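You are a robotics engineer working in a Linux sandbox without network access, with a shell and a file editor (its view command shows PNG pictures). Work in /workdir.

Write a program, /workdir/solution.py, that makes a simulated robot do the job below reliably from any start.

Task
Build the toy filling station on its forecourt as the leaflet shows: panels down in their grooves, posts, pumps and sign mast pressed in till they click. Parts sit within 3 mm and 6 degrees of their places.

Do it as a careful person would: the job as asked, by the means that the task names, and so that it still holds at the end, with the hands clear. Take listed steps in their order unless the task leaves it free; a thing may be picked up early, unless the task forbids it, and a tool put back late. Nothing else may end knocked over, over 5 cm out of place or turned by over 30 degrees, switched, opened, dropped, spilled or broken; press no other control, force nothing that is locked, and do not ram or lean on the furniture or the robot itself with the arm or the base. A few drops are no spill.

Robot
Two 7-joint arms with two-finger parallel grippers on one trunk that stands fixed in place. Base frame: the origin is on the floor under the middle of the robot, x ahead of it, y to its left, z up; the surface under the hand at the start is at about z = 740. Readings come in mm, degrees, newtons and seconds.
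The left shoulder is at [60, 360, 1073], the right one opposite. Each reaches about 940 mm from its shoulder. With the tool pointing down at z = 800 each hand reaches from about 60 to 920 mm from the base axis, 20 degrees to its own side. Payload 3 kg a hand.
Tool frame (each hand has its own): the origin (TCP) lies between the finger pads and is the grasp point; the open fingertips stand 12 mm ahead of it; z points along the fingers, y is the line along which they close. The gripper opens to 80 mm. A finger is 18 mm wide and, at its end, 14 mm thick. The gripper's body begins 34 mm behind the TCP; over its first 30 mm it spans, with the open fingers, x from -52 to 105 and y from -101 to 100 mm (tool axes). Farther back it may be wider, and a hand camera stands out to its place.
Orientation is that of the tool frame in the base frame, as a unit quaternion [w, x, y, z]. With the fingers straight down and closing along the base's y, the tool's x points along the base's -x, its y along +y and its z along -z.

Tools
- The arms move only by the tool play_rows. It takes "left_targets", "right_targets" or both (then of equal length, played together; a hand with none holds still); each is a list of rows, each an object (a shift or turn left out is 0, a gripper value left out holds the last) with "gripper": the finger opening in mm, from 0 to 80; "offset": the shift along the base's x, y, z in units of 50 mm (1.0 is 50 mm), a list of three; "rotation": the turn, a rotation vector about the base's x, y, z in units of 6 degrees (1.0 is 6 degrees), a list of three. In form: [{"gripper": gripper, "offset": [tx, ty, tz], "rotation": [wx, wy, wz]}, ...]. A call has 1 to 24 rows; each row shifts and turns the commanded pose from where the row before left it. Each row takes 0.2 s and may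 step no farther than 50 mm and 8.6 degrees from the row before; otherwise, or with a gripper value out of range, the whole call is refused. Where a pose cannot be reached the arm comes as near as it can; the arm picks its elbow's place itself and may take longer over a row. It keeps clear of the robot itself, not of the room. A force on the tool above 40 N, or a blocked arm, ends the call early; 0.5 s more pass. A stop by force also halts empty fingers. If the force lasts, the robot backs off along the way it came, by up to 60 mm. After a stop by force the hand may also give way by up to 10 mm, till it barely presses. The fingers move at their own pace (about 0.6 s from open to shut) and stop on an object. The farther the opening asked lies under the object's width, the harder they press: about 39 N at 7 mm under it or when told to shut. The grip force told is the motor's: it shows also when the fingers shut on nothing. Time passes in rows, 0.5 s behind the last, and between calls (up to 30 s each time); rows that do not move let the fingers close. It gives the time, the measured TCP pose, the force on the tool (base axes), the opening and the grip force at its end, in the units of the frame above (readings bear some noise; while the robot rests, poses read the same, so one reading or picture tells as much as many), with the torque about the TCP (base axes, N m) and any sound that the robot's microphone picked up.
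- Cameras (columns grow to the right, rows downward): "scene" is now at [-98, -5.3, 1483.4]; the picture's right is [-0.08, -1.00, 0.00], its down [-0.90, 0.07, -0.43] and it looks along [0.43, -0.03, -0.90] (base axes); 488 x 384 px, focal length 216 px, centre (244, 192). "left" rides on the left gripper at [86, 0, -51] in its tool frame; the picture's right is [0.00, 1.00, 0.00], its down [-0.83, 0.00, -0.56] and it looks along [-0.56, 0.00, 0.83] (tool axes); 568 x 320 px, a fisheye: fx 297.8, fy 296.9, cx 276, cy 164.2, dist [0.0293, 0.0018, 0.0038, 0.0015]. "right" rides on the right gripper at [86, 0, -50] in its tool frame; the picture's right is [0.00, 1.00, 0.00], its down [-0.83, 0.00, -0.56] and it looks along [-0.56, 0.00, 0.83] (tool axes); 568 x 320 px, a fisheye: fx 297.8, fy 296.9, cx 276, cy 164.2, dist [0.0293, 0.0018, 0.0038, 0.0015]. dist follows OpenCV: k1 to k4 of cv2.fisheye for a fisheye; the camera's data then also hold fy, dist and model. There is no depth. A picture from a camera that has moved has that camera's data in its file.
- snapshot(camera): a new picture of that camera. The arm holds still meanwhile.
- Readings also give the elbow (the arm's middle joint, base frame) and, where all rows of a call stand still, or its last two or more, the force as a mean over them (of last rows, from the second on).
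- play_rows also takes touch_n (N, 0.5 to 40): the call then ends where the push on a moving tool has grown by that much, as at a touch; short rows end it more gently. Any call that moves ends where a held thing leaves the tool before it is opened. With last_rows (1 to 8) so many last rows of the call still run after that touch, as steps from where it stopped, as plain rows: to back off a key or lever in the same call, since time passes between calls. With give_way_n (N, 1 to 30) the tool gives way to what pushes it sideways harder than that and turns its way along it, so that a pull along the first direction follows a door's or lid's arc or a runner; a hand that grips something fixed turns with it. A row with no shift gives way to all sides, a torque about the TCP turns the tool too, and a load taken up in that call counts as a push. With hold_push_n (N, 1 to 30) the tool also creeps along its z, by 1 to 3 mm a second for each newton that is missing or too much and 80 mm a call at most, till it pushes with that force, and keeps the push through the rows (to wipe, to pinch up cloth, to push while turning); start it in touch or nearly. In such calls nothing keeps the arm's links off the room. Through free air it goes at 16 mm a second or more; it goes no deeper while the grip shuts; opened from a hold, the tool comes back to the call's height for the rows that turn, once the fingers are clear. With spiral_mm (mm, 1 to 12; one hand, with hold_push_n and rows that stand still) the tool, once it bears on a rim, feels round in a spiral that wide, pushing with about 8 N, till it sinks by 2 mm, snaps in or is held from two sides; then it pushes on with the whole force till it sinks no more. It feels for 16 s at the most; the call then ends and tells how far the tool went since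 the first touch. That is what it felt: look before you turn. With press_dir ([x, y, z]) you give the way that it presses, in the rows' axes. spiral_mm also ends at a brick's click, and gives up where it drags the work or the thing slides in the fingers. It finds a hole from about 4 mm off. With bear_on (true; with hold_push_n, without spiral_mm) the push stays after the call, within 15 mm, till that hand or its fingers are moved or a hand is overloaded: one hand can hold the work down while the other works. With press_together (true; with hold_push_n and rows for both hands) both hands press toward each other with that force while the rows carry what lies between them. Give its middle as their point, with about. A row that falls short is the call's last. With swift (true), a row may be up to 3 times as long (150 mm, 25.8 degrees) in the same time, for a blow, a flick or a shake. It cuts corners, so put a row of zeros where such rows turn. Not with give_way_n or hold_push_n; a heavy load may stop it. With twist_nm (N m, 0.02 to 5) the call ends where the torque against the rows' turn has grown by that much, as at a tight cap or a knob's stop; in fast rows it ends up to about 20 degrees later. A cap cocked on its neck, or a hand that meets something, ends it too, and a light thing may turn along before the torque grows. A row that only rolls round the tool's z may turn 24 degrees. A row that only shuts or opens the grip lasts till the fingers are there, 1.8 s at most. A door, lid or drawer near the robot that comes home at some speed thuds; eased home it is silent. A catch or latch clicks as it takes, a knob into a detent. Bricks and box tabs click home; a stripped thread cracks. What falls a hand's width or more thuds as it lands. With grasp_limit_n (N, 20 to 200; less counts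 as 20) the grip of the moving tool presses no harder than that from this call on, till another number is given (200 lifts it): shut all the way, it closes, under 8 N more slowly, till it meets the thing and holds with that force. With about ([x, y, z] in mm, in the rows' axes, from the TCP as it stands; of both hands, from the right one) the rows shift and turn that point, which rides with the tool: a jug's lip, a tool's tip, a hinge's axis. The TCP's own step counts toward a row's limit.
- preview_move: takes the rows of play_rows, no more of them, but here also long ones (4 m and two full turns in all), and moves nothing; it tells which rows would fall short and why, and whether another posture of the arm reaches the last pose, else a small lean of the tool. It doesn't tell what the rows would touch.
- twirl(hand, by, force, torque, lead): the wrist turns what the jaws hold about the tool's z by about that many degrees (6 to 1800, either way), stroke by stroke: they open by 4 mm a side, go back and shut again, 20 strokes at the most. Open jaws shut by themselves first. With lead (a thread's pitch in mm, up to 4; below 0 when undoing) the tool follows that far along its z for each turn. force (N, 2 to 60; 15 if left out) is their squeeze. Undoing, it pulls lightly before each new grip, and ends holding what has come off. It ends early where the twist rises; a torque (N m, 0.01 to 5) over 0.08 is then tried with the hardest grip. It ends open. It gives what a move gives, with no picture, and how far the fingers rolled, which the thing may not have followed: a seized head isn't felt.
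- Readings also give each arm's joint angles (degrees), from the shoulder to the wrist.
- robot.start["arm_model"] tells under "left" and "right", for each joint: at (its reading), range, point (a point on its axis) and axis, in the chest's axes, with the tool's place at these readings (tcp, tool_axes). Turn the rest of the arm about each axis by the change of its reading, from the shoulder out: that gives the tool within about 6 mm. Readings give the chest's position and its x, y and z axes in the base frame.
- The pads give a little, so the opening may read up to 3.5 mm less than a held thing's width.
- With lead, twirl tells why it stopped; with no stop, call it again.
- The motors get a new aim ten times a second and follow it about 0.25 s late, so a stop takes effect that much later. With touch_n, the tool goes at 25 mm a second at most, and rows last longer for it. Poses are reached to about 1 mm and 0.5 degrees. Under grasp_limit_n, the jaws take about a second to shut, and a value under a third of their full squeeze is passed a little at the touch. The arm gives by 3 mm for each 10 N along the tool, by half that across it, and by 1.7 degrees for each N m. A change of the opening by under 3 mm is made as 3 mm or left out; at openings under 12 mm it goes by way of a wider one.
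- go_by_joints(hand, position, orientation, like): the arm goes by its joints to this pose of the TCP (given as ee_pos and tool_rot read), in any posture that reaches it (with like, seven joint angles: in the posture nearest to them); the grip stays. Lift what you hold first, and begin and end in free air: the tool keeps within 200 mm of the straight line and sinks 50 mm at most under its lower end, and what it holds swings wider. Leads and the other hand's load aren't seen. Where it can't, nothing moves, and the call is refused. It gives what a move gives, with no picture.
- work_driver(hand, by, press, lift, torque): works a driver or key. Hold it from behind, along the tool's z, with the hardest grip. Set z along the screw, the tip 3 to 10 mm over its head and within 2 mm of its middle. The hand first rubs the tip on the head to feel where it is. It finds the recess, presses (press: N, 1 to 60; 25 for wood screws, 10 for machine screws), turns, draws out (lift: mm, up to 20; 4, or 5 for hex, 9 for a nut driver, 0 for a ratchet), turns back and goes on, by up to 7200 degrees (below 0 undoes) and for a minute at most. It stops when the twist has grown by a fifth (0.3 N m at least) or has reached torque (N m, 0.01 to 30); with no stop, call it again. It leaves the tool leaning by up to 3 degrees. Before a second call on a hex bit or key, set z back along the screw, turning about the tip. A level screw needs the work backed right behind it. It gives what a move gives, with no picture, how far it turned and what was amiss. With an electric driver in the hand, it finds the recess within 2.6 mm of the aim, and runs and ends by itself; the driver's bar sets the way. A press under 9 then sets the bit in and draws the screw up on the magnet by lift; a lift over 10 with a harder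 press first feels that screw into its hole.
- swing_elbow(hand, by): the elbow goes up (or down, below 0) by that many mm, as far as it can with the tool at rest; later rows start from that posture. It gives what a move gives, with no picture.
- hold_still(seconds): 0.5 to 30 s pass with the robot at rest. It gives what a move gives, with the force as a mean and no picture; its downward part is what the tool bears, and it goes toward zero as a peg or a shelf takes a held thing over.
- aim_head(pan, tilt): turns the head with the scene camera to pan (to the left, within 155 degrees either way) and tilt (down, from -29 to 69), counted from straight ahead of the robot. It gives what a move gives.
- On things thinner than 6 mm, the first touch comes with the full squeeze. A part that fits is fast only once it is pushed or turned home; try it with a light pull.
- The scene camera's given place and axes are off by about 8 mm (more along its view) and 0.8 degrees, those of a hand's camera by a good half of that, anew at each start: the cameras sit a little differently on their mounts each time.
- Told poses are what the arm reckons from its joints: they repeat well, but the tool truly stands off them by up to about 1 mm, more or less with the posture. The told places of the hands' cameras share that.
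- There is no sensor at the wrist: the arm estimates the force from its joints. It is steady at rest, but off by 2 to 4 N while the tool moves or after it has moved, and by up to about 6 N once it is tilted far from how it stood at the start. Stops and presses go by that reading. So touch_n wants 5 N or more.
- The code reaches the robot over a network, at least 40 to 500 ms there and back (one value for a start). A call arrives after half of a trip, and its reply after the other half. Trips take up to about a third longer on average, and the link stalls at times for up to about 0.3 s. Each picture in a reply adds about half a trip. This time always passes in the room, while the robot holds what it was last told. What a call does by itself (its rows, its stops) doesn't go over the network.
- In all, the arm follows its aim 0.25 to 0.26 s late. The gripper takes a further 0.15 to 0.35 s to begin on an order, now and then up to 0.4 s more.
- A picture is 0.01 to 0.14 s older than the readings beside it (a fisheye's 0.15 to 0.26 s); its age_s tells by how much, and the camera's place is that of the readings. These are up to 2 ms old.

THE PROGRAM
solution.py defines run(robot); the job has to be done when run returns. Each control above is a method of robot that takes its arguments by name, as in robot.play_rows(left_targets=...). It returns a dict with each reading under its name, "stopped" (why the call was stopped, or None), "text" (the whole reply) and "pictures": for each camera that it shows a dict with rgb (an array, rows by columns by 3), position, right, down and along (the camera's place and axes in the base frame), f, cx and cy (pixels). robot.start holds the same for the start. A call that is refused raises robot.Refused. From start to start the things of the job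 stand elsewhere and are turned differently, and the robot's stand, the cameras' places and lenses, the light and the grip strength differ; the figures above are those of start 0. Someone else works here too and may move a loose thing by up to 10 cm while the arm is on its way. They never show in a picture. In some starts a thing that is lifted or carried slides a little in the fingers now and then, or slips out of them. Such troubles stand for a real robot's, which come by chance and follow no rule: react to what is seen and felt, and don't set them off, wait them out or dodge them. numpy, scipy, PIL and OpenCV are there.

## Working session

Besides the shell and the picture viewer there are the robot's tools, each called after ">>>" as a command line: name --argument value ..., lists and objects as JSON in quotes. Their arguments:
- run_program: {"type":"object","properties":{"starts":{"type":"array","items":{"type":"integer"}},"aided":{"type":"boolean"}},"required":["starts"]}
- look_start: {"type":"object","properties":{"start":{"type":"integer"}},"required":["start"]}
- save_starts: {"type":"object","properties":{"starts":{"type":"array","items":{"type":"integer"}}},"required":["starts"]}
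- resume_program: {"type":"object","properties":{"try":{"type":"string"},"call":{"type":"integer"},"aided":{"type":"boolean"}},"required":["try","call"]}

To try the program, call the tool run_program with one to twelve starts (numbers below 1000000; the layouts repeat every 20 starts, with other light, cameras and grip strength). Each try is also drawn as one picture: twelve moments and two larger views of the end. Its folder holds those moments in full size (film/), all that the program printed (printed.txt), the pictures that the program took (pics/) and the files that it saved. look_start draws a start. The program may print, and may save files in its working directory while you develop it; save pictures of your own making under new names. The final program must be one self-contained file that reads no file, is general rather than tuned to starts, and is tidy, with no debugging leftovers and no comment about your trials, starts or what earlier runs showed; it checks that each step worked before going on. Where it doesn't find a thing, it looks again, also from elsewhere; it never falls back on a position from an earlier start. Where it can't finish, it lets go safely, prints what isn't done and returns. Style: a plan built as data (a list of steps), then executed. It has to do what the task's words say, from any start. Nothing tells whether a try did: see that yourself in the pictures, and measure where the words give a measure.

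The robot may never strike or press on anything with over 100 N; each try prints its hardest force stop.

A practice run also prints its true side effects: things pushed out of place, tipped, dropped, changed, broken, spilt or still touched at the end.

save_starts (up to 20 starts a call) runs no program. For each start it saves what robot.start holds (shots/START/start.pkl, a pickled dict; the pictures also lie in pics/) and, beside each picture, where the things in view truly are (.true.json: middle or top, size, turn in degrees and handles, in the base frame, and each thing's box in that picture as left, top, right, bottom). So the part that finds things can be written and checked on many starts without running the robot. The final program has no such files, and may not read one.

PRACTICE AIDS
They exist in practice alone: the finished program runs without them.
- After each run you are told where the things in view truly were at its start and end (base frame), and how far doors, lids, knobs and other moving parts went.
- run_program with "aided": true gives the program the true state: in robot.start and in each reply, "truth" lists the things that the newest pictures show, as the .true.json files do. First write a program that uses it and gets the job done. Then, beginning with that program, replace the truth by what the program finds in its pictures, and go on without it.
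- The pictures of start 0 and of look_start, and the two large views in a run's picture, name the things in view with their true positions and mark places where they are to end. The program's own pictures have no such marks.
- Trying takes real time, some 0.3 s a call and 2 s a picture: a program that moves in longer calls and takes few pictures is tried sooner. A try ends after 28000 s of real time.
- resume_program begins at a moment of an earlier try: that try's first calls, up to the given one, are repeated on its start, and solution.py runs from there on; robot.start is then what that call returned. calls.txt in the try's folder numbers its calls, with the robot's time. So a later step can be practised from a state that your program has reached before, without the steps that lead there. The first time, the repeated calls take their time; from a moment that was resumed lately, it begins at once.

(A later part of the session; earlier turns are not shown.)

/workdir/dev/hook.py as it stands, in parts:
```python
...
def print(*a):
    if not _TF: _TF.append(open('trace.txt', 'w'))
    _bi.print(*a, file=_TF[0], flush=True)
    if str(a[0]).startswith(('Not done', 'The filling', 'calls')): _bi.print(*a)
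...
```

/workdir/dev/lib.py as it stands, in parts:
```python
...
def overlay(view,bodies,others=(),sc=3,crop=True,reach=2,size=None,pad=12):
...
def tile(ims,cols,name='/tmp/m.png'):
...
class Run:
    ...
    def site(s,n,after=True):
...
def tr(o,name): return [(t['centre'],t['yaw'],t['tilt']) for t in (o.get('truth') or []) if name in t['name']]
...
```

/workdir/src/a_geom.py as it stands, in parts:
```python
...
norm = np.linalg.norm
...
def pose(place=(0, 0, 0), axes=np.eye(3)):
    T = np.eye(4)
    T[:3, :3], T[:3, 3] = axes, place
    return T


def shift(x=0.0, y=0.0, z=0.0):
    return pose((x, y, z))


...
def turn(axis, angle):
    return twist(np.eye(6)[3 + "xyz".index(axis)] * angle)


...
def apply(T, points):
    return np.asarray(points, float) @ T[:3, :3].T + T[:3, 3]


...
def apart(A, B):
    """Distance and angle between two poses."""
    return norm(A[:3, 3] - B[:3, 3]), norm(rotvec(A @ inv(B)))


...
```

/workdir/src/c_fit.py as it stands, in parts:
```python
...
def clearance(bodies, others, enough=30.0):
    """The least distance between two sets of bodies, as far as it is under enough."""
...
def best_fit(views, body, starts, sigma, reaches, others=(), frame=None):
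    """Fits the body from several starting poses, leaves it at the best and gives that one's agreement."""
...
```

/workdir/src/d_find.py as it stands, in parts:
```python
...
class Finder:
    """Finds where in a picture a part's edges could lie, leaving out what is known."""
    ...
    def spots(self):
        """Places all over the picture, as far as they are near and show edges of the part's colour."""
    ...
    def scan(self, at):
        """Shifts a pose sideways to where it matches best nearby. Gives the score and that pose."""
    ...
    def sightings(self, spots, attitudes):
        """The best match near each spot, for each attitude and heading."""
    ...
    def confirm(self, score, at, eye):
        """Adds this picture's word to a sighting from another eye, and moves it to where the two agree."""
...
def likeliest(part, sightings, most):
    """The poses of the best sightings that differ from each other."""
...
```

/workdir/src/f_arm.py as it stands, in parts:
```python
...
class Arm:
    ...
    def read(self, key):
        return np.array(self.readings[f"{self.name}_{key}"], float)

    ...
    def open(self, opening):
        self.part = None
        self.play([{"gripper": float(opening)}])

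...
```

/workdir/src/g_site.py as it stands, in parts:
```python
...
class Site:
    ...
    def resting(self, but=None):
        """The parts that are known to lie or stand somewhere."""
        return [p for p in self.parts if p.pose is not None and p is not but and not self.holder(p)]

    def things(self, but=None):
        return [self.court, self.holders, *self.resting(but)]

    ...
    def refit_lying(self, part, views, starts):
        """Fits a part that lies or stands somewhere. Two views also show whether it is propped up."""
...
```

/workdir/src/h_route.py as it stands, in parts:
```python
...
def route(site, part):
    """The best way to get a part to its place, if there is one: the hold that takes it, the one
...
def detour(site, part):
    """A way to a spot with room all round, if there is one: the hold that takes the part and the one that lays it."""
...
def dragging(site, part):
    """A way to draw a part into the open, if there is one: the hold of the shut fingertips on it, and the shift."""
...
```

View /tmp/m.png

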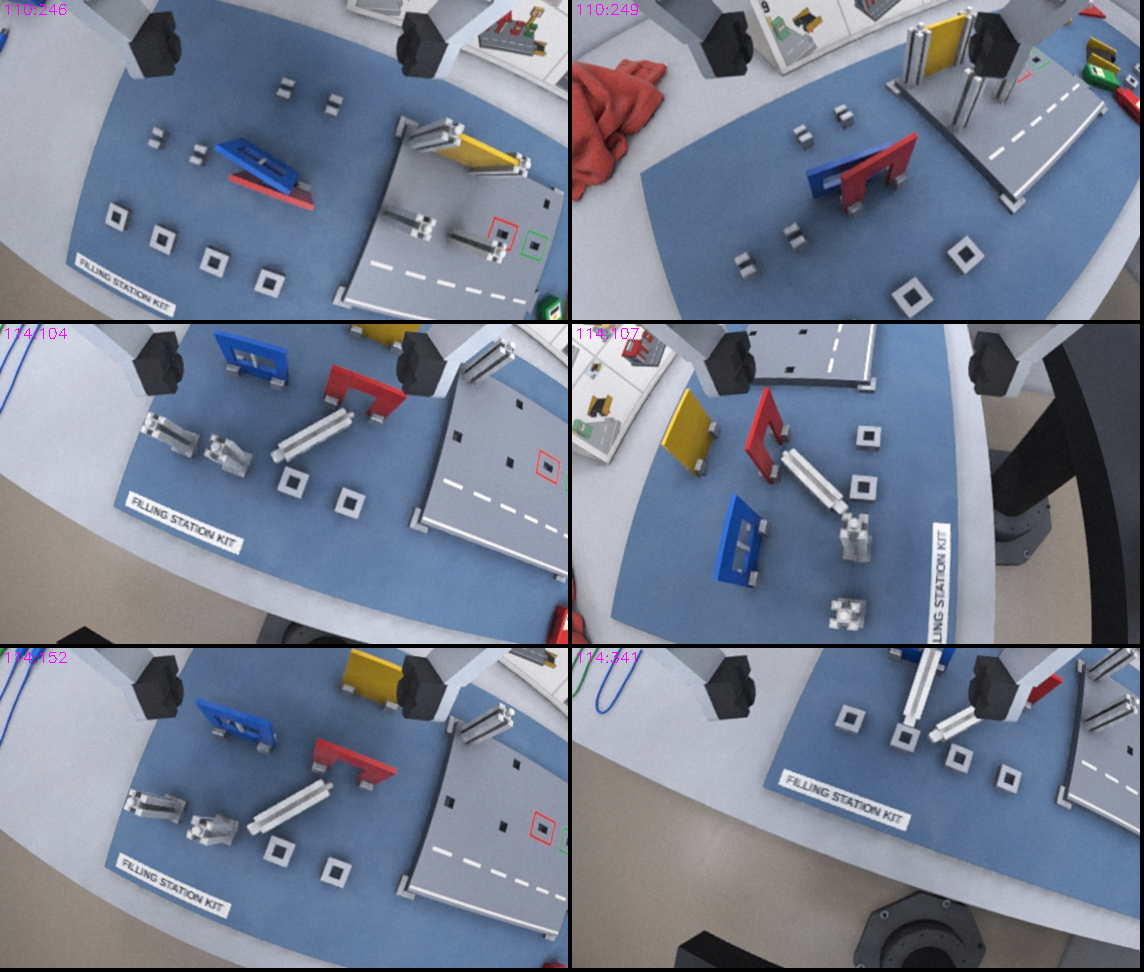

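```bash
cd /workdir && cat dev/t_land.py; cat dev/lib.py; cat dev/trace1.py | head -80
```

```text
"""How often can a dropped post or panel be picked up?"""
import sys; A=sys.argv[1:]; sys.argv=sys.argv[:1]
__name__='x'; exec(open('/workdir/dev/t_plan.py').read())
rng=np.random.default_rng(int(A[0])); from collections import Counter; C=Counter()
for trial in range(int(A[1])):
    n=int(rng.integers(20)); site=mksite(n); i=int(rng.integers(int(A[2]),int(A[3])))
    for q in site.parts[:i]: q.pose=site.court.pose@q.place; q.placed=True
    p=site.parts[i]; a,b=p.pose[:3,3],(site.court.pose@p.place)[:3,3]
    while True:
        s=np.clip(rng.uniform(-.2,1.15),0,1); yaw=rng.uniform(0,360); spot=a+s*(b-a)+turn('z',yaw+90)[:3,0]*rng.uniform(25,60)*rng.choice([-1,1])
        at=lay(p.shape,turn('z',yaw)@p.rests[0],spot,site.ground)
        for up in range(0,19):
            if clearance([Body(p.shape,shift(z=up)@at)],site.things(p),1)>-0.3: break
        else: continue
        p.pose=shift(z=up)@at; break
    log=[]; t=time.time(); loc=np.round(apply(inv(site.court.pose),p.middle))
    for k in range(5):
        if route(site,p): log.append('route'); break
        w=detour(site,p)
        if w: log.append('detour'); p.pose=w[1].at; continue
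        w=dragging(site,p)
        if not w: log.append('STUCK'); break
        log.append(f'drag{norm(w[1]):.0f}'); p.pose=shift(*w[1])@p.pose
        while clearance([Body(p.shape,shift(z=-1)@p.pose)],[*site.things(p),site.ground],1)>-0.3: p.pose=shift(z=-1)@p.pose
    print(n,p.name,loc,round(yaw)%180,' '.join(log),round(time.time()-t),flush=True)
import glob,pickle,os
for _f in sorted(glob.glob('/workdir/src/*.py')): exec(compile(open(_f).read(),_f,'exec'))
def load(run):
    L=pickle.load(open(glob.glob(f'/workdir/runs/{run:03d}_*/log.pkl')[0],'rb'))
    return [(t,c,o['pictures'][c],o) for t,c,o,*_ in L]
def save(n,im): cv2.imwrite(n,np.clip(im,0,255).astype(np.uint8)[...,::-1])
def overlay(view,bodies,others=(),sc=3,crop=True,reach=2,size=None,pad=12):
    im=cv2.resize(view.rgb,None,fx=sc,fy=sc,interpolation=cv2.INTER_CUBIC).clip(0,255).astype(np.uint8)
    allp=[]
    for b in bodies:
        e=find_edges(view,b,[*bodies,*others],reach)
        if not e: continue
        p=view.project(apply(b.pose,e['point'])); allp.append(p)
        for q,f,o in zip(p,e['found'],e['offset']):
            col=(255,0,255) if f and abs(o)<1 else (0,255,255)
            cv2.circle(im,tuple(np.round(((q+.5)*sc-.5)*16).astype(int)),16,col,-1,cv2.LINE_AA,4)
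    if crop and allp:
        p=np.vstack(allp); a=np.maximum(p.min(0)-pad,0)*sc; b=(p.max(0)+pad)*sc
        im=im[int(a[1]):int(b[1]),int(a[0]):int(b[0])]
    return np.ascontiguousarray(im[::-1,::-1])
def tile(ims,cols,name='/tmp/m.png'):
    rows=[ims[i:i+cols] for i in range(0,len(ims),cols)]
    W=max(sum(i.shape[1]+4 for i in r) for r in rows); H=sum(max(i.shape[0] for i in r)+4 for r in rows)
    M=np.zeros((H,W,3),np.uint8); y=0
    for r in rows:
        x=0
        for i in r: M[y:y+i.shape[0],x:x+i.shape[1]]=i; x+=i.shape[1]+4
        y+=max(i.shape[0] for i in r)+4
    save(name,M); print(M.shape)
def p6(T): return np.round(np.r_[T[:3,3],rotvec(T)],2)
def line_report(views,body,others=(),reach=2):
    acc={}
    for v in views:
        e=find_edges(v,body,[body,*others],reach)
        if not e: continue
        P=apply(body.pose,e['point']); pix=v.project(P)
        sl=np.stack([((v.project(apply(body.pose,e['point']+0.1*d))-pix)*e['across']).sum(1)/.1 for d in np.eye(3)],1)
        for l,f,o,s,c in zip(e['line'],e['found'],e['offset'],sl,e['colour']):
            if f: acc.setdefault(l,[]).append((o,*s,c!='crease'))
    return {l:np.array(a) for l,a in acc.items()}
np.set_printoptions(suppress=True,linewidth=160)
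NOM=pose((86,0,-50.5),np.array([[0,-.828,-.5607],[1,0,0],[0,-.5607,.828]]))
def mkview(p,mount=np.eye(4),gap=80):
    v=View(p,mount); v.screens=[Body(fingers_shape(gap),v.told@inv(NOM))]; return v
M0={'right':twist(np.array([-1.59,-1.11,-1.53,0.71,0.62,0.06])),'left':twist(np.array([-1.13,-1.96,6.18,-0.07,-0.11,0.15]))}
def report(views,body,others=(),reach=2):
    rep=line_report(views,body,others,reach); seen=set(body.shape.line)
    for l in sorted(rep):
        a=rep[l]; ln=body.shape.lines[l]
        if len(a)<4: continue
        if ln[4]<0:
            A=np.c_[a[:,1:4]@ln[2],a[:,1:4]@ln[3]]
        else: A=np.c_[a[:,1:4]@ln[2],a[:,1:4]@ln[3]]
        x=np.linalg.solve(A.T@A+0.03*len(a)*np.eye(2),A.T@a[:,0])
        print(' ',ln[5][:4],np.round((ln[0]+ln[1])/2,1),np.round(ln[2],1),'%.2f'%x[0],np.round(ln[3],1),'%.2f'%x[1],'px %.2f sd %.2f n %d'%(a[:,0].mean(),(a[:,0]-A@x).std(),len(a)))
def dimfit(build,par,groups,oth=(),iters=5,sig=1.5):
    """groups: list of (body, views)"""
    names=list(par); x=np.array([par[n] for n in names],float); x0=x.copy()
    for it in range(iters):
        reach=4 if it<2 else 2
        rows=[];res=[];wts=[]
        for gi,(b,vs,arg) in enumerate(groups):
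            b.shape=build(arg,**dict(zip(names,x)))
            fit(vs,[b],[Freedom([b],[2,2,2,2,2,2])],(reach,),oth)
            pert=[Body(build(arg,**dict(zip(names,x+0.002*d))),b.pose) for d in np.eye(len(x))]
            for v in vs:
                e=find_edges(v,b,[b,*oth],reach)
                if not e: continue
                P=apply(b.pose,e['point']); pix=v.project(P); J=np.zeros((len(P),len(x)+6*len(groups)))
                for k,pb in enumerate(pert):
                    q=visible_edges(v,pb,[pb,*oth])['point']
                    dd=norm(q[None]-e['point'][:,None],axis=2); q=q[dd.argmin(1)]
                    J[:,k]=np.where(dd.min(1)<0.01,((v.project(apply(b.pose,q))-pix)*e['across']).sum(1)/0.002,0)
                sl=np.stack([((v.project(P+0.1*d)-pix)*e['across']).sum(1)/.1 for d in np.eye(3)],1)
                J[:,len(x)+6*gi:len(x)+6*gi+6]=Freedom([b],[1]*6).effect(b,P,sl)
                rows.append(J);res.append(e['offset']);wts.append(e['weight']/(1+(e['offset']/(reach*.5))**2)/.3**2)
        J=np.vstack(rows);r=np.concatenate(res);w=np.concatenate(wts)
        H=J.T@(J*w[:,None])+np.eye(J.shape[1])/sig**2; g=J.T@(r*w); g[:len(x)]-=(x-x0)/sig**2
        d=np.linalg.solve(H,g); x+=d[:len(x)]
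    print({n:(round(float(a),2),round(float(s),2)) for n,a,s in zip(names,x,np.sqrt(np.diag(inv(H))))},'rms',np.sqrt((w*r*r).sum()/w.sum()).round(2),[np.round(b.middle,2) for b,_,_ in groups],[np.round(b.pose[:3,3],2) for b,_,_ in groups])
def lying(c,yaw,zc,side=False):  # yaw: direction of part's top
    return shift(*c)@turn('z',yaw-90)@turn('x',-90)@(turn('z',90) if side else np.eye(4))@shift(z=-zc)
def wire(view,body,im,sc,col=(255,0,255)):
    for c,pl in zip(body.shape.pieces,body.shape.planes):
        on=np.abs(c@pl[:,:3].T+pl[:,3])<0.01
        for i,j in itertools.combinations(range(len(pl)),2):
            e=c[on[:,i]&on[:,j]]
            if len(e)==2:
                p=view.project(apply(body.pose,np.linspace(e[0],e[1],8)))
                if np.abs(p).max()<3000: cv2.polylines(im,[np.round(((p+.5)*sc-.5)*16).astype(np.int32)],False,col,1,cv2.LINE_AA,4)
def big(view,sc): return cv2.resize(view.rgb,None,fx=sc,fy=sc,interpolation=cv2.INTER_CUBIC).clip(0,255).astype(np.uint8)

import sys; sys.path.insert(0,'/workdir/dev'); import replay as RP
class Fake:
    def __init__(s,st): s.start=st
_h=open('/workdir/dev/hook.py').read(); exec(_h[_h.index('def _restore'):_h.index('class _Log')])
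class Run:
    def __init__(s,run):
        s.d,s.log=RP.calls(run); s.snaps=[i for i,c in enumerate(s.log) if c[0]=='snapshot']
    def site(s,n,after=True):
        m=n
        while after and m+1<len(s.log) and s.log[m][0]=='snapshot': m+=1
        site=Site(Fake(RP.decode(s.log[0][2])),leaflet()); _restore(site,s.log[m][3])
        k=max(i for i in range(n+1) if 'left_ee_pos' in s.log[i][2]); site.left.readings.update(s.log[k][2])
        if s.log[n][0]!='snapshot': return site
        arm=site.left if s.log[n][1]['camera']=='left' else site.right
        view=s.view(site,n); view.screens+=site.other(arm).bodies(site.other(arm).tool)[:2]
        return site,arm,view
    def view(s,site,n):
        arm=site.left if s.log[n][1]['camera']=='left' else site.right
        site.robot.snapshot=lambda camera: RP.decode(s.log[n][2])
        return arm.look()
    def show(s,n,which=None,sc=2,pad=25,after=True):
        site,arm,view=s.site(n,after); al=site.things()+[a.part for a in site.arms if a.part]
        B=[site.parts[i] for i in which] if which is not None else [b for b in al if b is not site.holders]
        im=overlay(view,B,[b for b in al if b not in B],sc=sc,pad=pad,crop=which is not None); cv2.putText(im,str(n),(2,14),0,.5,(255,255,0),1); return im
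def tr(o,name): return [(t['centre'],t['yaw'],t['tilt']) for t in (o.get('truth') or []) if name in t['name']]
def dump(R,a,b,hand,name):
    for i in range(a,b):
        n,kw,o,st=R.log[i]; rows=kw.get(hand+'_targets') or []
        if n=='play_rows' and not rows: print(i,'other hand'); continue
        print(i,n[:4],len(rows),np.round(sum((np.array(r.get('offset',[0,0,0])) for r in rows),np.zeros(3))*50,1),{k:v for k,v in kw.items() if 'targets' not in k} or '',o.get(hand+'_ee_pos',''),'F',o.get(hand+'_ft_force',''),o.get(hand+'_finger_gap',''),o.get('heard') or '','STOP' if o.get('stopped') else '',tr(o,name))
def _trace(cls, name, show):
    f = getattr(cls, name)
    def g(*a, **k):
        r = f(*a, **k)
        text = show(r, *a, **k)
        if text: print(f'   [{LOG.n}] {name}', text)
        return r
    setattr(cls, name, g)
KEY = dict(zip([p.name for p in leaflet()], ['post']*4+['wall','window','door','roof','mast','red toy','green toy','ramp']))
def _err(p):
    c = [t for t in getattr(LOG, 'truth', []) if KEY[p.name] in t['name']]
    if p.pose is None: return ''
    if not c: return f'{np.round(p.middle)}'
    t = min(c, key=lambda t: norm(p.middle - t['centre']))
    return f'{np.round(p.middle)} err {norm(p.middle - t["centre"]):.0f} tilt {np.degrees(np.arccos(np.clip(p.pose[2,2],-1,1))):.0f}/{t["tilt"]}'
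_trace(Site, 'refit_lying', lambda r, s, p, v, st: f'{p.name} {r:.2f} v={len(v)} n={len(st)} {_err(p)} d={norm(p.middle-v[0].pose[:3,3]):.0f}' if r<0.6 or len(st)>1 else '')
_nt = Site.note_place
def _note(s, p):
    print(f'   [{LOG.n}] sits', p6(inv(s.court.pose @ p.place) @ p.pose)); _nt(s, p)
Site.note_place = _note
_lose = Part.lose
def _lose2(p): print(f'   [{LOG.n}] LOST {p.name} placed={p.placed}'); _lose(p)
Part.lose = _lose2
_ds = do_step
def do_step(site, part):
    if not part.placed: print('==', part.name, site.readings['t'])
    return _ds(site, part)
_push, _put = Arm.push, put
PUT = []
def put(site, part, hold):
    PUT.append((site, inv(site.court.pose) @ hold.at))
    try: return _put(site, part, hold)
    finally: PUT.pop()
def _push2(arm, *a, **k):
    r = _push(arm, *a, **k)
    if PUT and arm.part and 'touch_n' in k:
        site, place = PUT[-1]; off = inv(site.court.pose @ place) @ arm.part.pose
        print(f'   [{LOG.n}] push h={off[2,3]:.1f} nose', apply(off, (0, 0, arm.part.nose))[:2], rotvec(off), 'F', arm.read('ft_force'), r and 'STOP' or '')
    return r
Arm.push = _push2
_trace(Site, 'refit_forecourt', lambda r, s, a, v: f'{a.name} {r:.2f} {p6(inv(a.forecourt)@s.court.pose)}' if r < 0.7 or apart(a.forecourt, s.court.pose)[0] > 1.5 else '')
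_trace(Site, 'calibrate', lambda r, s, a: f'{a.name} {p6(a.mount)} {p6(a.forecourt)}')
_trace(Arm, 'go_by_joints', lambda r, a, t, q: f'{a.name} {r} {np.round(t[:3,3])} elbow {a.read("elbow")}')
_rh = Site.refit_held
def _refit_held(s, arm, views, **k):
    g = arm.grip.pose
    try: return _rh(s, arm, views, **k)
    finally:
        sh = [fit([v], [arm.part], [Freedom([arm.part], np.zeros(6))], (2,), s.things())[0] for v in views]
        print(f'   [{LOG.n}] held', ' '.join(f'{a:.2f}/{b}' for a, b in sh), f'moved {p6(inv(arm.grip.pose) @ g)} gap {arm.gap}')
Site.refit_held = _refit_held
def _hs(h): return f'{h.arm.name[0]} w{h.grip.width} at{np.round(h.grip.pose[:3,3])} lean{lean(h.tool):.0f} yaw{heading(h.tool@DOWN):.0f} c{h.cost:.1f}+{h.crowding:.1f}'
_rt = route
def route(site, part):
    t = _time.process_time(); r = _rt(site, part)
    if not r: print(f'   [{LOG.n}] NO ROUTE')
    elif not site.holder(part) or r[2] is not None or r[1].cost > 2: print(f'   [{LOG.n}] route {_time.process_time()-t:.1f}s', _hs(r[0]) if not site.holder(part) else '', '->', _hs(r[1]), '' if r[2] is None else f'meet {np.round(apply(r[2], part.shape.middle))}')
    return r
_vt = vantage
def vantage(site, arm, travel):
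    r = _vt(site, arm, travel); print(f'   [{LOG.n}] vantage yaw{heading(r@DOWN):.0f} lean{lean(r):.0f} d{norm((r@site.other(arm).camera)[:3,3]-arm.part.middle):.0f}'); return r
_dt = detour
def detour(site, part):
    r = _dt(site, part)
    if r: print(f'   [{LOG.n}] detour', _hs(r[0]), '->', _hs(r[1]), r[1].tool[:3, 3])
    return r
_dg = dragging
def dragging(site, part):
    r = _dg(site, part)
    if r: print(f'   [{LOG.n}] drag', _hs(r[0]), r[1], np.round(part.middle))
    return r
```

```bash
cd /workdir && cat src/d_find.py; sed -n 1,94p src/b_shapes.py
```

```text
# ---------------------------------------------------------------- finding things in pictures

def rough_forecourt(view, height):
    """Finds the grey forecourt on its blue board. Gives its pose and how alike the picture is."""
    step, half = 5.0, 100
    x, y = np.meshgrid(np.arange(-300, 1500, step), np.arange(-900, 900, step))
    pixels = view.project(np.dstack([x, y, np.full_like(x, height)]))
    red, _, blue = np.moveaxis(view.sample(pixels), -1, 0)
    blueness = (np.clip((blue - red) / (blue + 20), 0.0, 0.4) * view.inside(pixels)).astype(np.float32)
    grid = np.dstack([*np.meshgrid(*[np.arange(-half, half + 1) * step] * 2), np.zeros((2 * half + 1,) * 2)])
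    tries = []
    for angle in range(-150, -29, 3):
        local = apply(turn("z", -angle), grid)[..., :2]
        beyond = (np.abs(local - BOARD_MIDDLE) - np.divide(BOARD_SIZE, 2)).max(2)
        slab = (np.abs(local) < (115, 90)).all(2)
        kinds = (slab, (beyond < 0) & ~slab, (beyond >= 0) & (beyond < 40))
        template = sum(weight * kind / kind.sum() for weight, kind in zip((-0.5, 1.0, -0.5), kinds))
        scores = cv2.matchTemplate(blueness, template.astype(np.float32), cv2.TM_CCORR)
        _, score, _, (column, row) = cv2.minMaxLoc(scores)
        at = row + half, column + half
        tries.append((score / 0.3, shift(x[at], y[at], height) @ turn("z", angle)))
    return max(tries, key=lambda t: t[0])


class Finder:
    """Finds where in a picture a part's edges could lie, leaving out what is known."""

    REACH = 28

    def __init__(self, view, part, known, ground):
        self.view, self.part, self.ground = view, part, ground
        self.grey = part.colour == "grey"
        free = np.ones(view.rgb.shape[:2], np.float32)
        for body in [*view.screens, *(other for other in known if self.grey or other.colour == part.colour)]:
            if view.inside(view.project(body.middle), -60):
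                for piece in body.shape.pieces:
                    corners = view.project(apply(body.pose, piece)).round().astype(np.int32)
                    cv2.fillConvexPoly(free, cv2.convexHull(corners), 0)
        free = cv2.erode(free, np.ones((7, 7)))
        image = view.rgb / 12 if self.grey else 5 * tone(view.rgb, part.colour)[..., None]
        down, right = np.gradient(image, axis=(0, 1))
        maps = []
        for angle in np.arange(16) * np.pi / 8:
            across, along = np.cos(angle) * right + np.sin(angle) * down, np.cos(angle) * down - np.sin(angle) * right
            fall = norm(across, axis=2) if self.grey else -across[..., 0]
            clear = (np.clip(fall - norm(along, axis=2), 0, 1) * free).astype(np.float32)
            clear = cv2.GaussianBlur(cv2.dilate(clear, np.ones((3, 3))), (0, 0), 1.0)
            maps.append(np.pad(clear - 0.5 * cv2.blur(clear, (21, 21)), self.REACH))
        maps = np.array(maps)
        self.windows = np.lib.stride_tricks.sliding_window_view(maps, (2 * self.REACH + 1,) * 2, (1, 2))
        self.busy = (maps.max(0) > 0.4)[self.REACH:, self.REACH:]

    def spots(self):
        """Places all over the picture, as far as they are near and show edges of the part's colour."""
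        height, width = self.view.rgb.shape[:2]
        step = 2 * self.REACH
        for top, left in itertools.product(range(0, height - 10, step), range(0, width - 10, step)):
            spot = self.view.on_level(np.add((left, top), self.REACH), self.ground.pose[2, 3])
            near = self.busy[max(top - 20, 0):top + step + 20, max(left - 20, 0):left + step + 20]
            if norm(spot - self.view.pose[:3, 3]) < 450 and near.sum() > 150:
                yield spot

    def scan(self, at):
        """Shifts a pose sideways to where it matches best nearby. Gives the score and that pose."""
        guess = Body(self.part.shape, at)
        edges = visible_edges(self.view, guess, [guess])
        used = np.flatnonzero(self.grey | (edges["colour"] == self.part.colour))[::2]
        column, row = edges["pixel"][used].round().astype(int).T
        facing = np.round(np.arctan2(*edges["across"][used].T[::-1]) * 8 / np.pi).astype(int) % 16
        weight = np.bincount(edges["line"])[edges["line"][used]].astype(np.float32) ** -0.5
        scores = np.einsum("n,nij->ji", weight, self.windows[facing, row, column, ::2, ::2]) / (weight.sum() + 2)
        best = 2 * np.array(np.unravel_index(scores.argmax(), scores.shape)) - self.REACH
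        there = self.view.on_level(self.view.project(guess.middle) + best, guess.middle[2])
        return scores.max(), shift(*(there - guess.middle)) @ at

    def sightings(self, spots, attitudes):
        """The best match near each spot, for each attitude and heading."""
        found = []
        for spot, attitude in itertools.product(spots, attitudes):
            for yaw in range(0, 360 // len(self.part.twins) if abs(attitude[2, 2]) > 0.99 else 360, 8):
                guess = Body(self.part.shape, lay(self.part.shape, turn("z", yaw) @ attitude, spot, self.ground))
                centre = self.view.on_level(self.view.project(spot), guess.middle[2])
                found.append(self.scan(shift(*(centre - guess.middle)) @ guess.pose))
        return found

    def confirm(self, score, at, eye):
        """Adds this picture's word to a sighting from another eye, and moves it to where the two agree."""
        middle, own_eye = apply(at, self.part.shape.middle), self.view.pose[:3, 3]
        own_score, own = self.scan(at)
        rays = np.column_stack([middle - eye, own_eye - apply(own, self.part.shape.middle)])
        lengths = np.linalg.lstsq(rays, own_eye - eye, rcond=None)[0]
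        miss = norm(rays @ lengths - own_eye + eye)
        return score + own_score * np.exp(-(miss / 6) ** 2), shift(*(lengths[0] - 1) * rays[:, 0]) @ at


def likeliest(part, sightings, most):
    """The poses of the best sightings that differ from each other."""
    best = []
    for score, at in sorted(sightings, key=lambda sighting: -sighting[0]):
        if len(best) == most or score < 0.15:
            break
        if not any(part.is_near(at, other, 12, 15) for _, other in best):
            best.append((score, at))
    return best


def on_board(spot, ground):
    return (np.abs(apply(inv(ground.pose), spot)[:2] - BOARD_MIDDLE) < np.divide(BOARD_SIZE, 2)).all()


def lay(shape, attitude, spot, ground):
    """The pose of a shape in this attitude, on the ground with its middle over the spot."""
    on_slab = (np.abs(apply(inv(ground.pose), spot)[:2]) < (115, 90)).all()
    level = ground.pose[2, 3] - SLAB * (not on_slab) - BOARD * (not on_board(spot, ground))
    middle = apply(attitude, shape.middle)
    return shift(*(spot - middle)[:2], level - (shape.corners @ attitude[2, :3]).min()) @ attitude


# ---------------------------------------------------------------- shapes of the kit

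def box(x, y, z):
    """Corners of a box; a single number stands for a span about zero."""
    spans = [(-s / 2, s / 2) if np.isscalar(s) else s for s in (x, y, z)]
    return np.array(list(itertools.product(*spans)), float)


def prism(outline, low, high):
    return np.array([(x, y, z) for x, y in outline for z in (low, high)], float)


def rectangle(x, y, width, depth):
    return [(x + i * width / 2, y + j * depth / 2) for i, j in ((-1, -1), (1, -1), (1, 1), (-1, 1))]


def circle(x, y, radius, sides=12):
    return [(x + radius * np.cos(a), y + radius * np.sin(a))
            for a in (np.arange(sides) + 0.5) * 2 * np.pi / sides]


def planes_of(corners):
    return np.unique(np.round(ConvexHull(corners).equations, 5) + 0.0, axis=0)


class Shape:
    """A rigid thing: convex pieces that take up room, and edges that show in a picture."""

    def __init__(self, spacing=2.0):
        self.spacing = spacing
        self.pieces, self.planes, self.lines, self.skin = [], [], [], []

    def solid(self, corners, colour=None, rounded=0.0):
        """Adds a convex piece; without a colour its edges are not looked for."""
        planes = planes_of(corners)
        self.pieces.append(corners)
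        self.planes.append(planes)
        on = np.abs(corners @ planes[:, :3].T + planes[:, 3]) < 0.01
        for i, j in itertools.combinations(range(len(planes)), 2):
            ends = corners[on[:, i] & on[:, j]]
            if len(ends) == 2:
                self.skin.append(np.linspace(*ends, 2 + int(norm(ends[1] - ends[0]) / self.spacing / 3)))
                if colour:
                    self.lines.append((*ends, planes[i, :3], planes[j, :3], rounded, colour))
        return self

    def mark(self, outline, face, colour):
        """Adds a flat outline, given anticlockwise in the xy plane of the pose face."""
        points = apply(face, [(x, y, 0) for x, y in outline])
        for a, b in zip(points, np.roll(points, -1, axis=0)):
            self.lines.append((a, b, face[:3, 2], np.cross(unit(b - a), face[:3, 2]), -1.0, colour))
        return self

    def finish(self):
        self.faces = np.array([np.resize(p, (max(map(len, self.planes)), 4)) for p in self.planes])
        rows = []
        for index, (a, b, first, second, rounded, colour) in enumerate(self.lines):
            length = norm(b - a)
            margin = min(1.0 + max(rounded, 0), length / 2)
            for s in np.linspace(margin, length - margin, max(1, round((length - margin) / self.spacing))):
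                rows.append((a + unit(b - a) * s, unit(b - a), first, second, rounded, colour,
                             index + 1 if length > 3 else 0))
        if rows:
            point, _, first, second, rounded, _, _ = columns = [np.array(c) for c in zip(*rows)]
            aside = 0.2 * (first - second) + 0.05 * (first + second) * -1
            joint = (rounded >= 0) & ((self.distance(point + aside) < 0)
                                      | (self.distance(point - 0.1 * (first + second) - aside) < 0))
            (self.point, self.tangent, self.first, self.second,
             self.rounded, self.colour, self.line) = [c[~joint] for c in columns]
        self.corners, self.skin = np.vstack(self.pieces), np.unique(np.vstack(self.skin), axis=0)
        self.middle = (self.corners.min(0) + self.corners.max(0)) / 2
        self.radius = norm(self.corners - self.middle, axis=1).max()
        return self

    def heights(self, points):
        """How far the points lie outside each face, by piece, face and point."""
        return self.faces[..., :3] @ np.transpose(points) + self.faces[..., 3:]

    def distance(self, points):
        """A lower bound of each point's distance to the shape; negative inside."""
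        return self.heights(points).max(1).min(0)

    def hides(self, points, eye):
        """Tells which points have the shape between them and the eye."""
        start, end = self.heights(points), self.heights([eye])
        cross = start / (start - end + 1e-9)
        enter = np.where(start > 0, np.where(end > 0, 2.0, cross), 0.0).max(1)
        leave = np.where((start <= 0) & (end > 0), cross, 1.0).min(1)
        return (enter < leave).any(0)


# The forecourt's frame lies in the middle of its top: x to the ramp's end, y from the road
# to the back. A part's frame lies where it meets what it stands on, with the same axes.
SLAB, BOARD = 14.0, 8.0
```

```bash
cd /workdir && cp -r src src_021 && python - <<'E'
s=open('/workdir/dev/t_land.py').read()
s=s.replace("""        w=dragging(site,p)
""","""        if SWAP and i<3 and not log:
            log.append('later')
            for q in site.parts[i:3]: q.pose,nxt=site.court.pose@q.place,q.pose; q.placed=True; site.parts[3].pose=site.parts[3].pose if q is not p else nxt
            p=site.parts[3]; continue
        w=dragging(site,p)
""").replace("rng=np","SWAP=len(A)>4; rng=np")
open('/workdir/dev/t_land2.py','w').write(s)
E
(OMP_NUM_THREADS=1 timeout 560 python dev/t_land2.py 5 30 0 4 > /tmp/la.txt 2>&1 &) ; OMP_NUM_THREADS=1 timeout 560 python dev/t_land2.py 5 30 0 4 swap > /tmp/lb.txt 2>&1; paste <(cut -c1-75 /tmp/la.txt) <(sed 's/.*\] [0-9]* //' /tmp/lb.txt) | column -t -s$'\t'
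```

```text
bash: column: command not found
```

```bash
paste -d'|' <(cut -c1-75 /tmp/la.txt) <(sed 's/.*\] [0-9]* //' /tmp/lb.txt)
```

```text
13 post 4 [-30.  -3.   8.] 6 detour route 15|detour route 11
1 post 2 [-141.  -27.    8.] 16 route 2|route 2
2 post 4 [-128.   12.   -6.] 84 STUCK 3|STUCK 3
19 post 1 [-74.  39.   8.] 141 route 5|route 5
13 post 3 [-327. -107.    5.] 20 drag110 route 5|later route 4
17 post 1 [-103.    4.    8.] 133 route 4|route 4
10 post 4 [-226.  -35.   -6.] 157 drag60 drag10 STUCK 8|drag60 drag10 STUCK 8
10 post 2 [-66.  85.   8.] 114 detour route 7|detour route 9
13 post 3 [-122.   28.    8.] 85 route 4|route 4
2 post 4 [-162.  -46.   -6.] 2 detour route 9|detour route 6
0 post 2 [-261.  -64.    5.] 124 route 5|route 4
19 post 4 [-282.  -44.   -6.] 157 drag130 route 7|drag130 route 6
4 post 2 [-74.  64.   8.] 66 detour route 9|detour route 7
19 post 1 [-168.  -12.   10.] 39 drag160 route 8|later drag150 route 9
12 post 4 [-56.  28.   8.] 70 drag160 route 8|drag160 route 16
3 post 4 [-260. -109.    5.] 77 route 3|route 5
18 post 3 [-156.   10.   -6.] 111 route 4|route 9
7 post 3 [-77. -27.   8.] 144 route 6|route 7
9 post 3 [-230.  -87.    5.] 145 detour route 12|detour route 12
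15 post 2 [-156.   39.    5.] 157 drag20 STUCK 9|later drag20 STUCK 11
6 post 2 [-242.  -59.    5.] 116 route 7|route 4
13 post 2 [-274.  -53.    2.] 129 detour route 8|detour route 13
2 post 2 [-165.  -72.   -6.] 177 detour route 6|detour route 13
14 post 1 [-112.  110.    8.] 100 route 3|route 5
1 post 3 [-143.    9.    8.] 173 detour route 5|detour route 7
13 post 2 [-117.  -34.    8.] 85 route 4|route 5
13 post 4 [-379. -102.    5.] 14 route 5|route 5
6 post 1 [-148.  -72.    8.] 18 route 4|route 4
12 post 1 [-136.  -78.    2.] 132 route 3|route 2
5 post 3 [-165.    4.   10.] 159 drag120 route 7|later drag160 route 8
```

```bash
cd /workdir && cat > /tmp/t1.py <<'E'
exec(open('/workdir/dev/lib.py').read())
R=Run('021_start110'); site,arm,v1=R.site(246,False); s2,a2,v2=R.site(249,False); p=site.parts[5]
for n in (246,249): print(tr(R.log[n][2],'window'),tr(R.log[n][2],'door'))
views=[v1,v2]
c=np.array(tr(R.log[249][2],'window')[0][0]); best=[]
for yaw in (-103,-103+180):
  for tilt in (-13,13):
    for flip in (0,180):
      at=shift(*c)@turn('z',yaw)@turn('x',tilt)@turn('y',flip)@shift(z=-34.4)
      sh=best_fit(views,p,[at],(4,4,4,8,8,4),(7,4,3,2),site.things(p),shift(*c)); print(yaw,tilt,flip,round(sh,2),np.round(p.middle),round(clearance([p],[*site.things(p),site.ground]),1)); best.append((sh,p.pose))
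p.pose=max(best,key=lambda b:b[0])[1]
tile([overlay(v,[p,site.parts[6]],[],sc=4,pad=25) for v in views],2)
fs=[Finder(v,p,site.resting(p),site.ground) for v in views]
for f in fs:
    print('true scan',f.scan(p.pose)[0], 'spots',[round(norm((s-c)[:2])) for s in f.spots() if norm((s-c)[:2])<130])
    seen=f.sightings([s for s in f.spots() if norm((s-c)[:2])<130],p.attitudes)
    print([(round(sc,2),round(apart(at@pose(p.shape.middle),p.pose@pose(p.shape.middle))[0]),round(min(apart(at@t,p.pose)[1] for t in p.twins))) for sc,at in likeliest(p,seen,25)])
print(route(site,p),detour(site,p))
E
python /tmp/t1.py
```

```text
[([614.0, 267.0, 782.0], -102.0, 13)] [([598.0, 250.0, 782.0], -90.0, 4)]
[([614.0, 267.0, 782.0], -102.0, 13)] [([598.0, 250.0, 782.0], -90.0, 4)]
-103 -13 0 0.22 [612. 267. 787.] -3.8
-103 -13 180 0.21 [613. 267. 789.] -3.7
-103 13 0 0.57 [613. 267. 783.] -1.5
-103 13 180 0.54 [613. 267. 783.] -1.2
77 -13 0 0.57 [613. 267. 783.] -1.5
77 -13 180 0.54 [613. 267. 783.] -1.2
77 13 0 0.22 [612. 267. 787.] -3.8
77 13 180 0.21 [613. 266. 789.] -3.8
(547, 1249, 3)
true scan 0.6481639 spots [48, 16, 58, 58, 36, 67]
[(np.float32(0.5), 6, 13), (np.float32(0.5), 6, 167), (np.float32(0.47), 19, 70), (np.float32(0.44), 17, 113), (np.float32(0.43), 16, 114), (np.float32(0.39), 12, 28), (np.float32(0.39), 15, 158), (np.float32(0.38), 8, 91), (np.float32(0.38), 7, 91), (np.float32(0.37), 18, 12), (np.float32(0.36), 13, 45), (np.float32(0.35), 24, 69), (np.float32(0.35), 15, 23), (np.float32(0.35), 14, 159), (np.float32(0.35), 16, 114), (np.float32(0.35), 10, 140), (np.float32(0.34), 13, 136), (np.float32(0.34), 33, 136), (np.float32(0.34), 2, 146), (np.float32(0.33), 23, 23), (np.float32(0.33), 10, 67), (np.float32(0.33), 23, 117), (np.float32(0.33), 32, 45), (np.float32(0.33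), 13, 48), (np.float32(0.32), 9, 90)]
true scan 0.1559433 spots [46, 16, 65, 71]
[(np.float32(0.24), 38, 121), (np.float32(0.24), 20, 91), (np.float32(0.24), 20, 89), (np.float32(0.23), 20, 93), (np.float32(0.23), 30, 85), (np.float32(0.22), 23, 90), (np.float32(0.21), 35, 68), (np.float32(0.21), 36, 86), (np.float32(0.21), 14, 32), (np.float32(0.21), 19, 38), (np.float32(0.21), 36, 83), (np.float32(0.21), 38, 127), (np.float32(0.2), 13, 148), (np.float32(0.2), 21, 144), (np.float32(0.19), 10, 36), (np.float32(0.19), 35, 110), (np.float32(0.19), 42, 170), (np.float32(0.19), 9, 64), (np.float32(0.18), 38, 48), (np.float32(0.18), 18, 150), (np.float32(0.18), 38, 67), (np.float32(0.18), 18, 132), (np.float32(0.18), 25, 144), (np.float32(0.17), 20, 69), (np.float32(0.17), 44, 148)]
None (<__main__.Hold object at 0x7fa57b334a50>, <__main__.Hold object at 0x7fa57b336550>)
```

View /tmp/m.png

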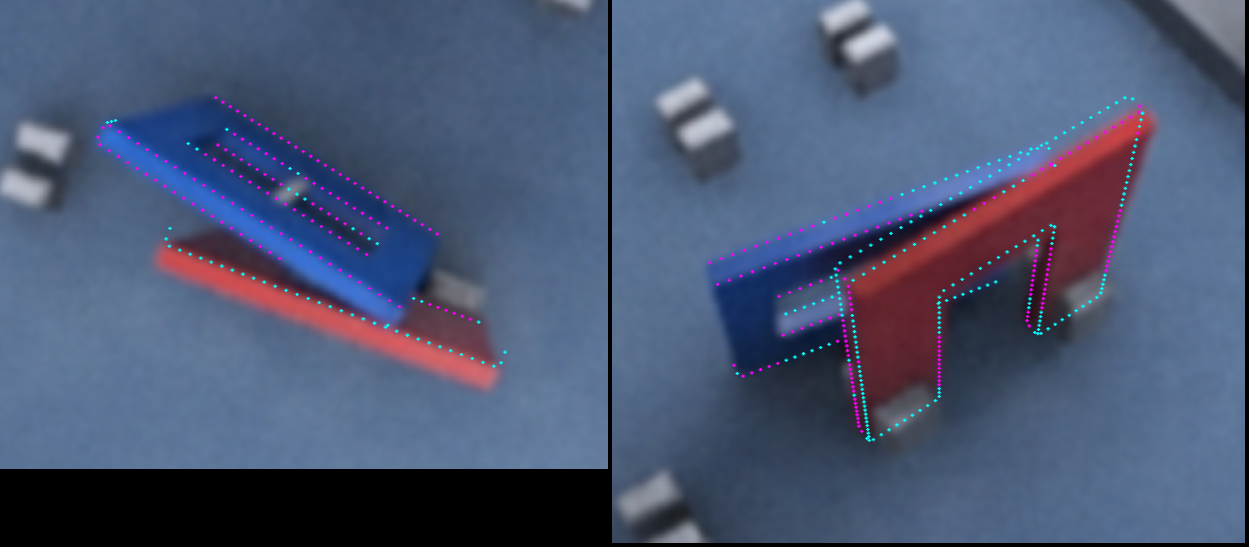

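```bash
cd /workdir && cat > /tmp/t1.py <<'E'
exec(open('/workdir/dev/lib.py').read())
R=Run('021_start110'); site,arm,v1=R.site(246,False); s2,a2,v2=R.site(249,False); p=site.parts[5]
views=[v1,v2]
c=np.array(tr(R.log[249][2],'window')[0][0])
fs=[Finder(v,p,site.resting(p),site.ground) for v in views]
f=fs[0]
seen=f.sightings([s for s in f.spots() if norm((s-c)[:2])<130],p.attitudes)
for sc,at in likeliest(p,seen,6):
    sh=site.refit_lying(p,views,[at]); m=np.round(p.middle)
    s2,at2=fs[1].confirm(sc,at,v1.pose[:3,3])
    sh2=site.refit_lying(p,views,[at2])
    print(round(sc,2),np.round(apply(at,p.shape.middle)),round(sh,2),m,'| conf',round(s2,2),np.round(apply(at2,p.shape.middle)),round(sh2,2),np.round(p.middle))
    p.pose=at
    print('   wide',round(best_fit(views,p,[at],(4,4,4,8,8,4),(12,9,7,4,3,2),site.things(p),shift(*c)),2),np.round(p.middle), round(best_fit(views[:1],p,[at],(4,4,4,8,8,4),(7,4,3,2),site.things(p),shift(*c)),2),np.round(p.middle))
E
python /tmp/t1.py; sed -n 150,250p src/c_fit.py
```

```text
0.5 [608. 269. 781.] 0.31 [607. 268. 781.] | conf 0.59 [608. 266. 802.] 0.22 [608. 268. 797.]
   wide 0.32 [607. 268. 782.] 0.52 [607. 268. 780.]
0.5 [608. 269. 781.] 0.3 [607. 268. 781.] | conf 0.6 [608. 266. 802.] 0.24 [608. 268. 801.]
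   wide 0.31 [607. 268. 782.] 0.52 [607. 268. 780.]
0.47 [608. 283. 789.] 0.0 [608. 283. 789.] | conf 0.47 [608. 277. 823.] 0.07 [609. 275. 823.]
   wide 0.21 [605. 278. 783.] 0.41 [609. 280. 789.]
0.44 [623. 280. 789.] 0.13 [623. 279. 789.] | conf 0.45 [623. 281. 783.] 0.15 [621. 279. 787.]
   wide 0.32 [623. 280. 784.] 0.51 [623. 279. 788.]
0.43 [607. 280. 789.] 0.0 [607. 280. 789.] | conf 0.43 [608. 275. 817.] 0.14 [608. 274. 817.]
   wide 0.21 [605. 274. 788.] 0.36 [608. 280. 788.]
0.39 [605. 268. 790.] 0.0 [605. 268. 790.] | conf 0.44 [605. 266. 811.] 0.18 [604. 265. 811.]
   wide 0.24 [607. 269. 792.] 0.47 [607. 269. 791.]
    gate = np.ones_like(strength)
    for colour in set(edges["colour"]):
        rows = edges["colour"] == colour
        contrast = (outer[rows] - inner[rows]).sum(2) / ((outer[rows] + inner[rows]).sum(2) + 40)
        if colour == "dark":
            gate[rows] = np.clip(contrast * 6, 0, 1) * (change[rows].sum(2) > 0)
        elif colour == "light":
            gate[rows] = np.clip(-contrast * 12, 0, 1) * (change[rows].sum(2) < 0)
        elif colour not in ("crease", "grey"):
            gate[rows] = np.clip(1.5 * (tone(inner[rows], colour) - tone(outer[rows], colour)), 0, 1)
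    middle = strength[:, 1:-1]
    peak = (middle >= strength[:, :-2]) & (middle > strength[:, 2:]) & (gate[:, 1:-1] > 0.2)
    score = peak * np.sqrt(middle) * gate[:, 1:-1] * np.exp(-(steps[1:-1] / reach) ** 2)
    rows, best = np.arange(len(score)), score.argmax(1) + 1
    before, top, after = (strength[rows, best + k] for k in (-1, 0, 1))
    offset = steps[best] + 0.25 * (before - after) / np.minimum(before - 2 * top + after, -1e-6)
    found = (score.max(1) > 0) & (top > 7)
    offset = np.where(found, offset, 0.0)
    share = 1 / np.bincount(edges["line"])[edges["line"]] + edges["span"] / 30
    quality = found * np.clip(top / 25, 0, 1) * np.where(edges["colour"] == "crease", 0.5, 1.0)
    edges.update(pixel=pixel + offset[:, None] * across, offset=offset, found=found,
                 weight=quality * np.minimum(share, 1.0))
    return edges


class Freedom:
    """Lets bodies or views move together in a fit, by about sigma along and about a frame's axes.

    Without a frame each one moves in its own. shift is how far the fit has moved them.
    """

    def __init__(self, things, sigma, frame=None):
        self.things, self.sigma, self.shift = things, np.array(sigma, float), np.zeros(6)
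        self.frames = {} if frame is None else {thing: inv(thing.pose) @ frame for thing in things}

    def move(self, step):
        self.shift += step
        for thing in self.things:
            frame = self.frames.get(thing, np.eye(4))
            thing.pose = thing.pose @ frame @ twist(step) @ inv(frame)

    def effect(self, thing, points, slope):
        frame = thing.pose @ self.frames.get(thing, np.eye(4))
        arm, push = apply(inv(frame), points), slope @ frame[:3, :3]
        return np.hstack([push, np.radians(np.cross(arm, push))])


def fit(views, bodies, freedoms, reaches=(6, 3, 2), others=()):
    """Moves what is free until the bodies' edges lie on those in the pictures.

    Gives each body's agreement.
    """
    everything = [*bodies, *others]
    prior = np.concatenate([np.maximum(f.sigma, 1e-4) for f in freedoms]) ** -2.0
    for reach in reaches:
        matches = [(v, b, find_edges(v, b, everything, reach)) for v in views for b in bodies]
        matches = [m for m in matches if m[2]]
        for scale in np.array([0.8, 0.5, 0.3, 0.25]) * reach:
            moved = np.concatenate([f.shift for f in freedoms])
            matrix, vector = np.diag(prior), -prior * moved
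            for view, body, e in matches:
                points = apply(body.pose, e["point"])
                pixel = view.project(points)
                e["miss"] = ((e["pixel"] - pixel) * e["across"]).sum(1)
                slope = np.stack([((view.project(points + 0.1 * d) - pixel) * e["across"]).sum(1) / 0.1
                                  for d in np.eye(3)], axis=1)
                J = np.zeros((len(points), len(prior)))
                for i, f in enumerate(freedoms):
                    if body in f.things:
                        J[:, 6 * i:6 * i + 6] += f.effect(body, points, slope)
                    if view in f.things:
                        J[:, 6 * i:6 * i + 6] -= f.effect(view, points, slope)
                weight = e["weight"] / (1 + (e["miss"] / scale) ** 2) ** 2 / (0.15 * reach) ** 2
                matrix += J.T @ (J * weight[:, None])
                vector += J.T @ (e["miss"] * weight)
            for f, step in zip(freedoms, np.linalg.solve(matrix, vector).reshape(-1, 6)):
                f.move(step)
    return [agreement([e for _, b, e in matches if b is body]) for body in bodies]


def agreement(matches):
    """How well the edges that should show lie on edges in the pictures, from 0 to 1, and their number.

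    A short edge counts nearly as much as a long one, since only the ends show a lengthwise shift.
    """
    near = np.concatenate([[], *(e["found"] * np.exp(-e["miss"] ** 2 / 1.5) for e in matches)])
    weight = np.concatenate([[], *((e["colour"] != "crease") / np.bincount(e["line"])[e["line"]] ** 0.8
                                   for e in matches)])
    return near @ weight / max(weight.sum(), 1e-6), np.count_nonzero(weight)


def best_fit(views, body, starts, sigma, reaches, others=(), frame=None):
    """Fits the body from several starting poses, leaves it at the best and gives that one's agreement."""
    tries = []
    for body.pose in starts:
        share, count = fit(views, [body], [Freedom([body], sigma, frame)], reaches, others)[0]
        tries.append((share * count / (count + 8), body.pose))
    share, body.pose = max(tries, key=lambda t: t[0])
    return share
```

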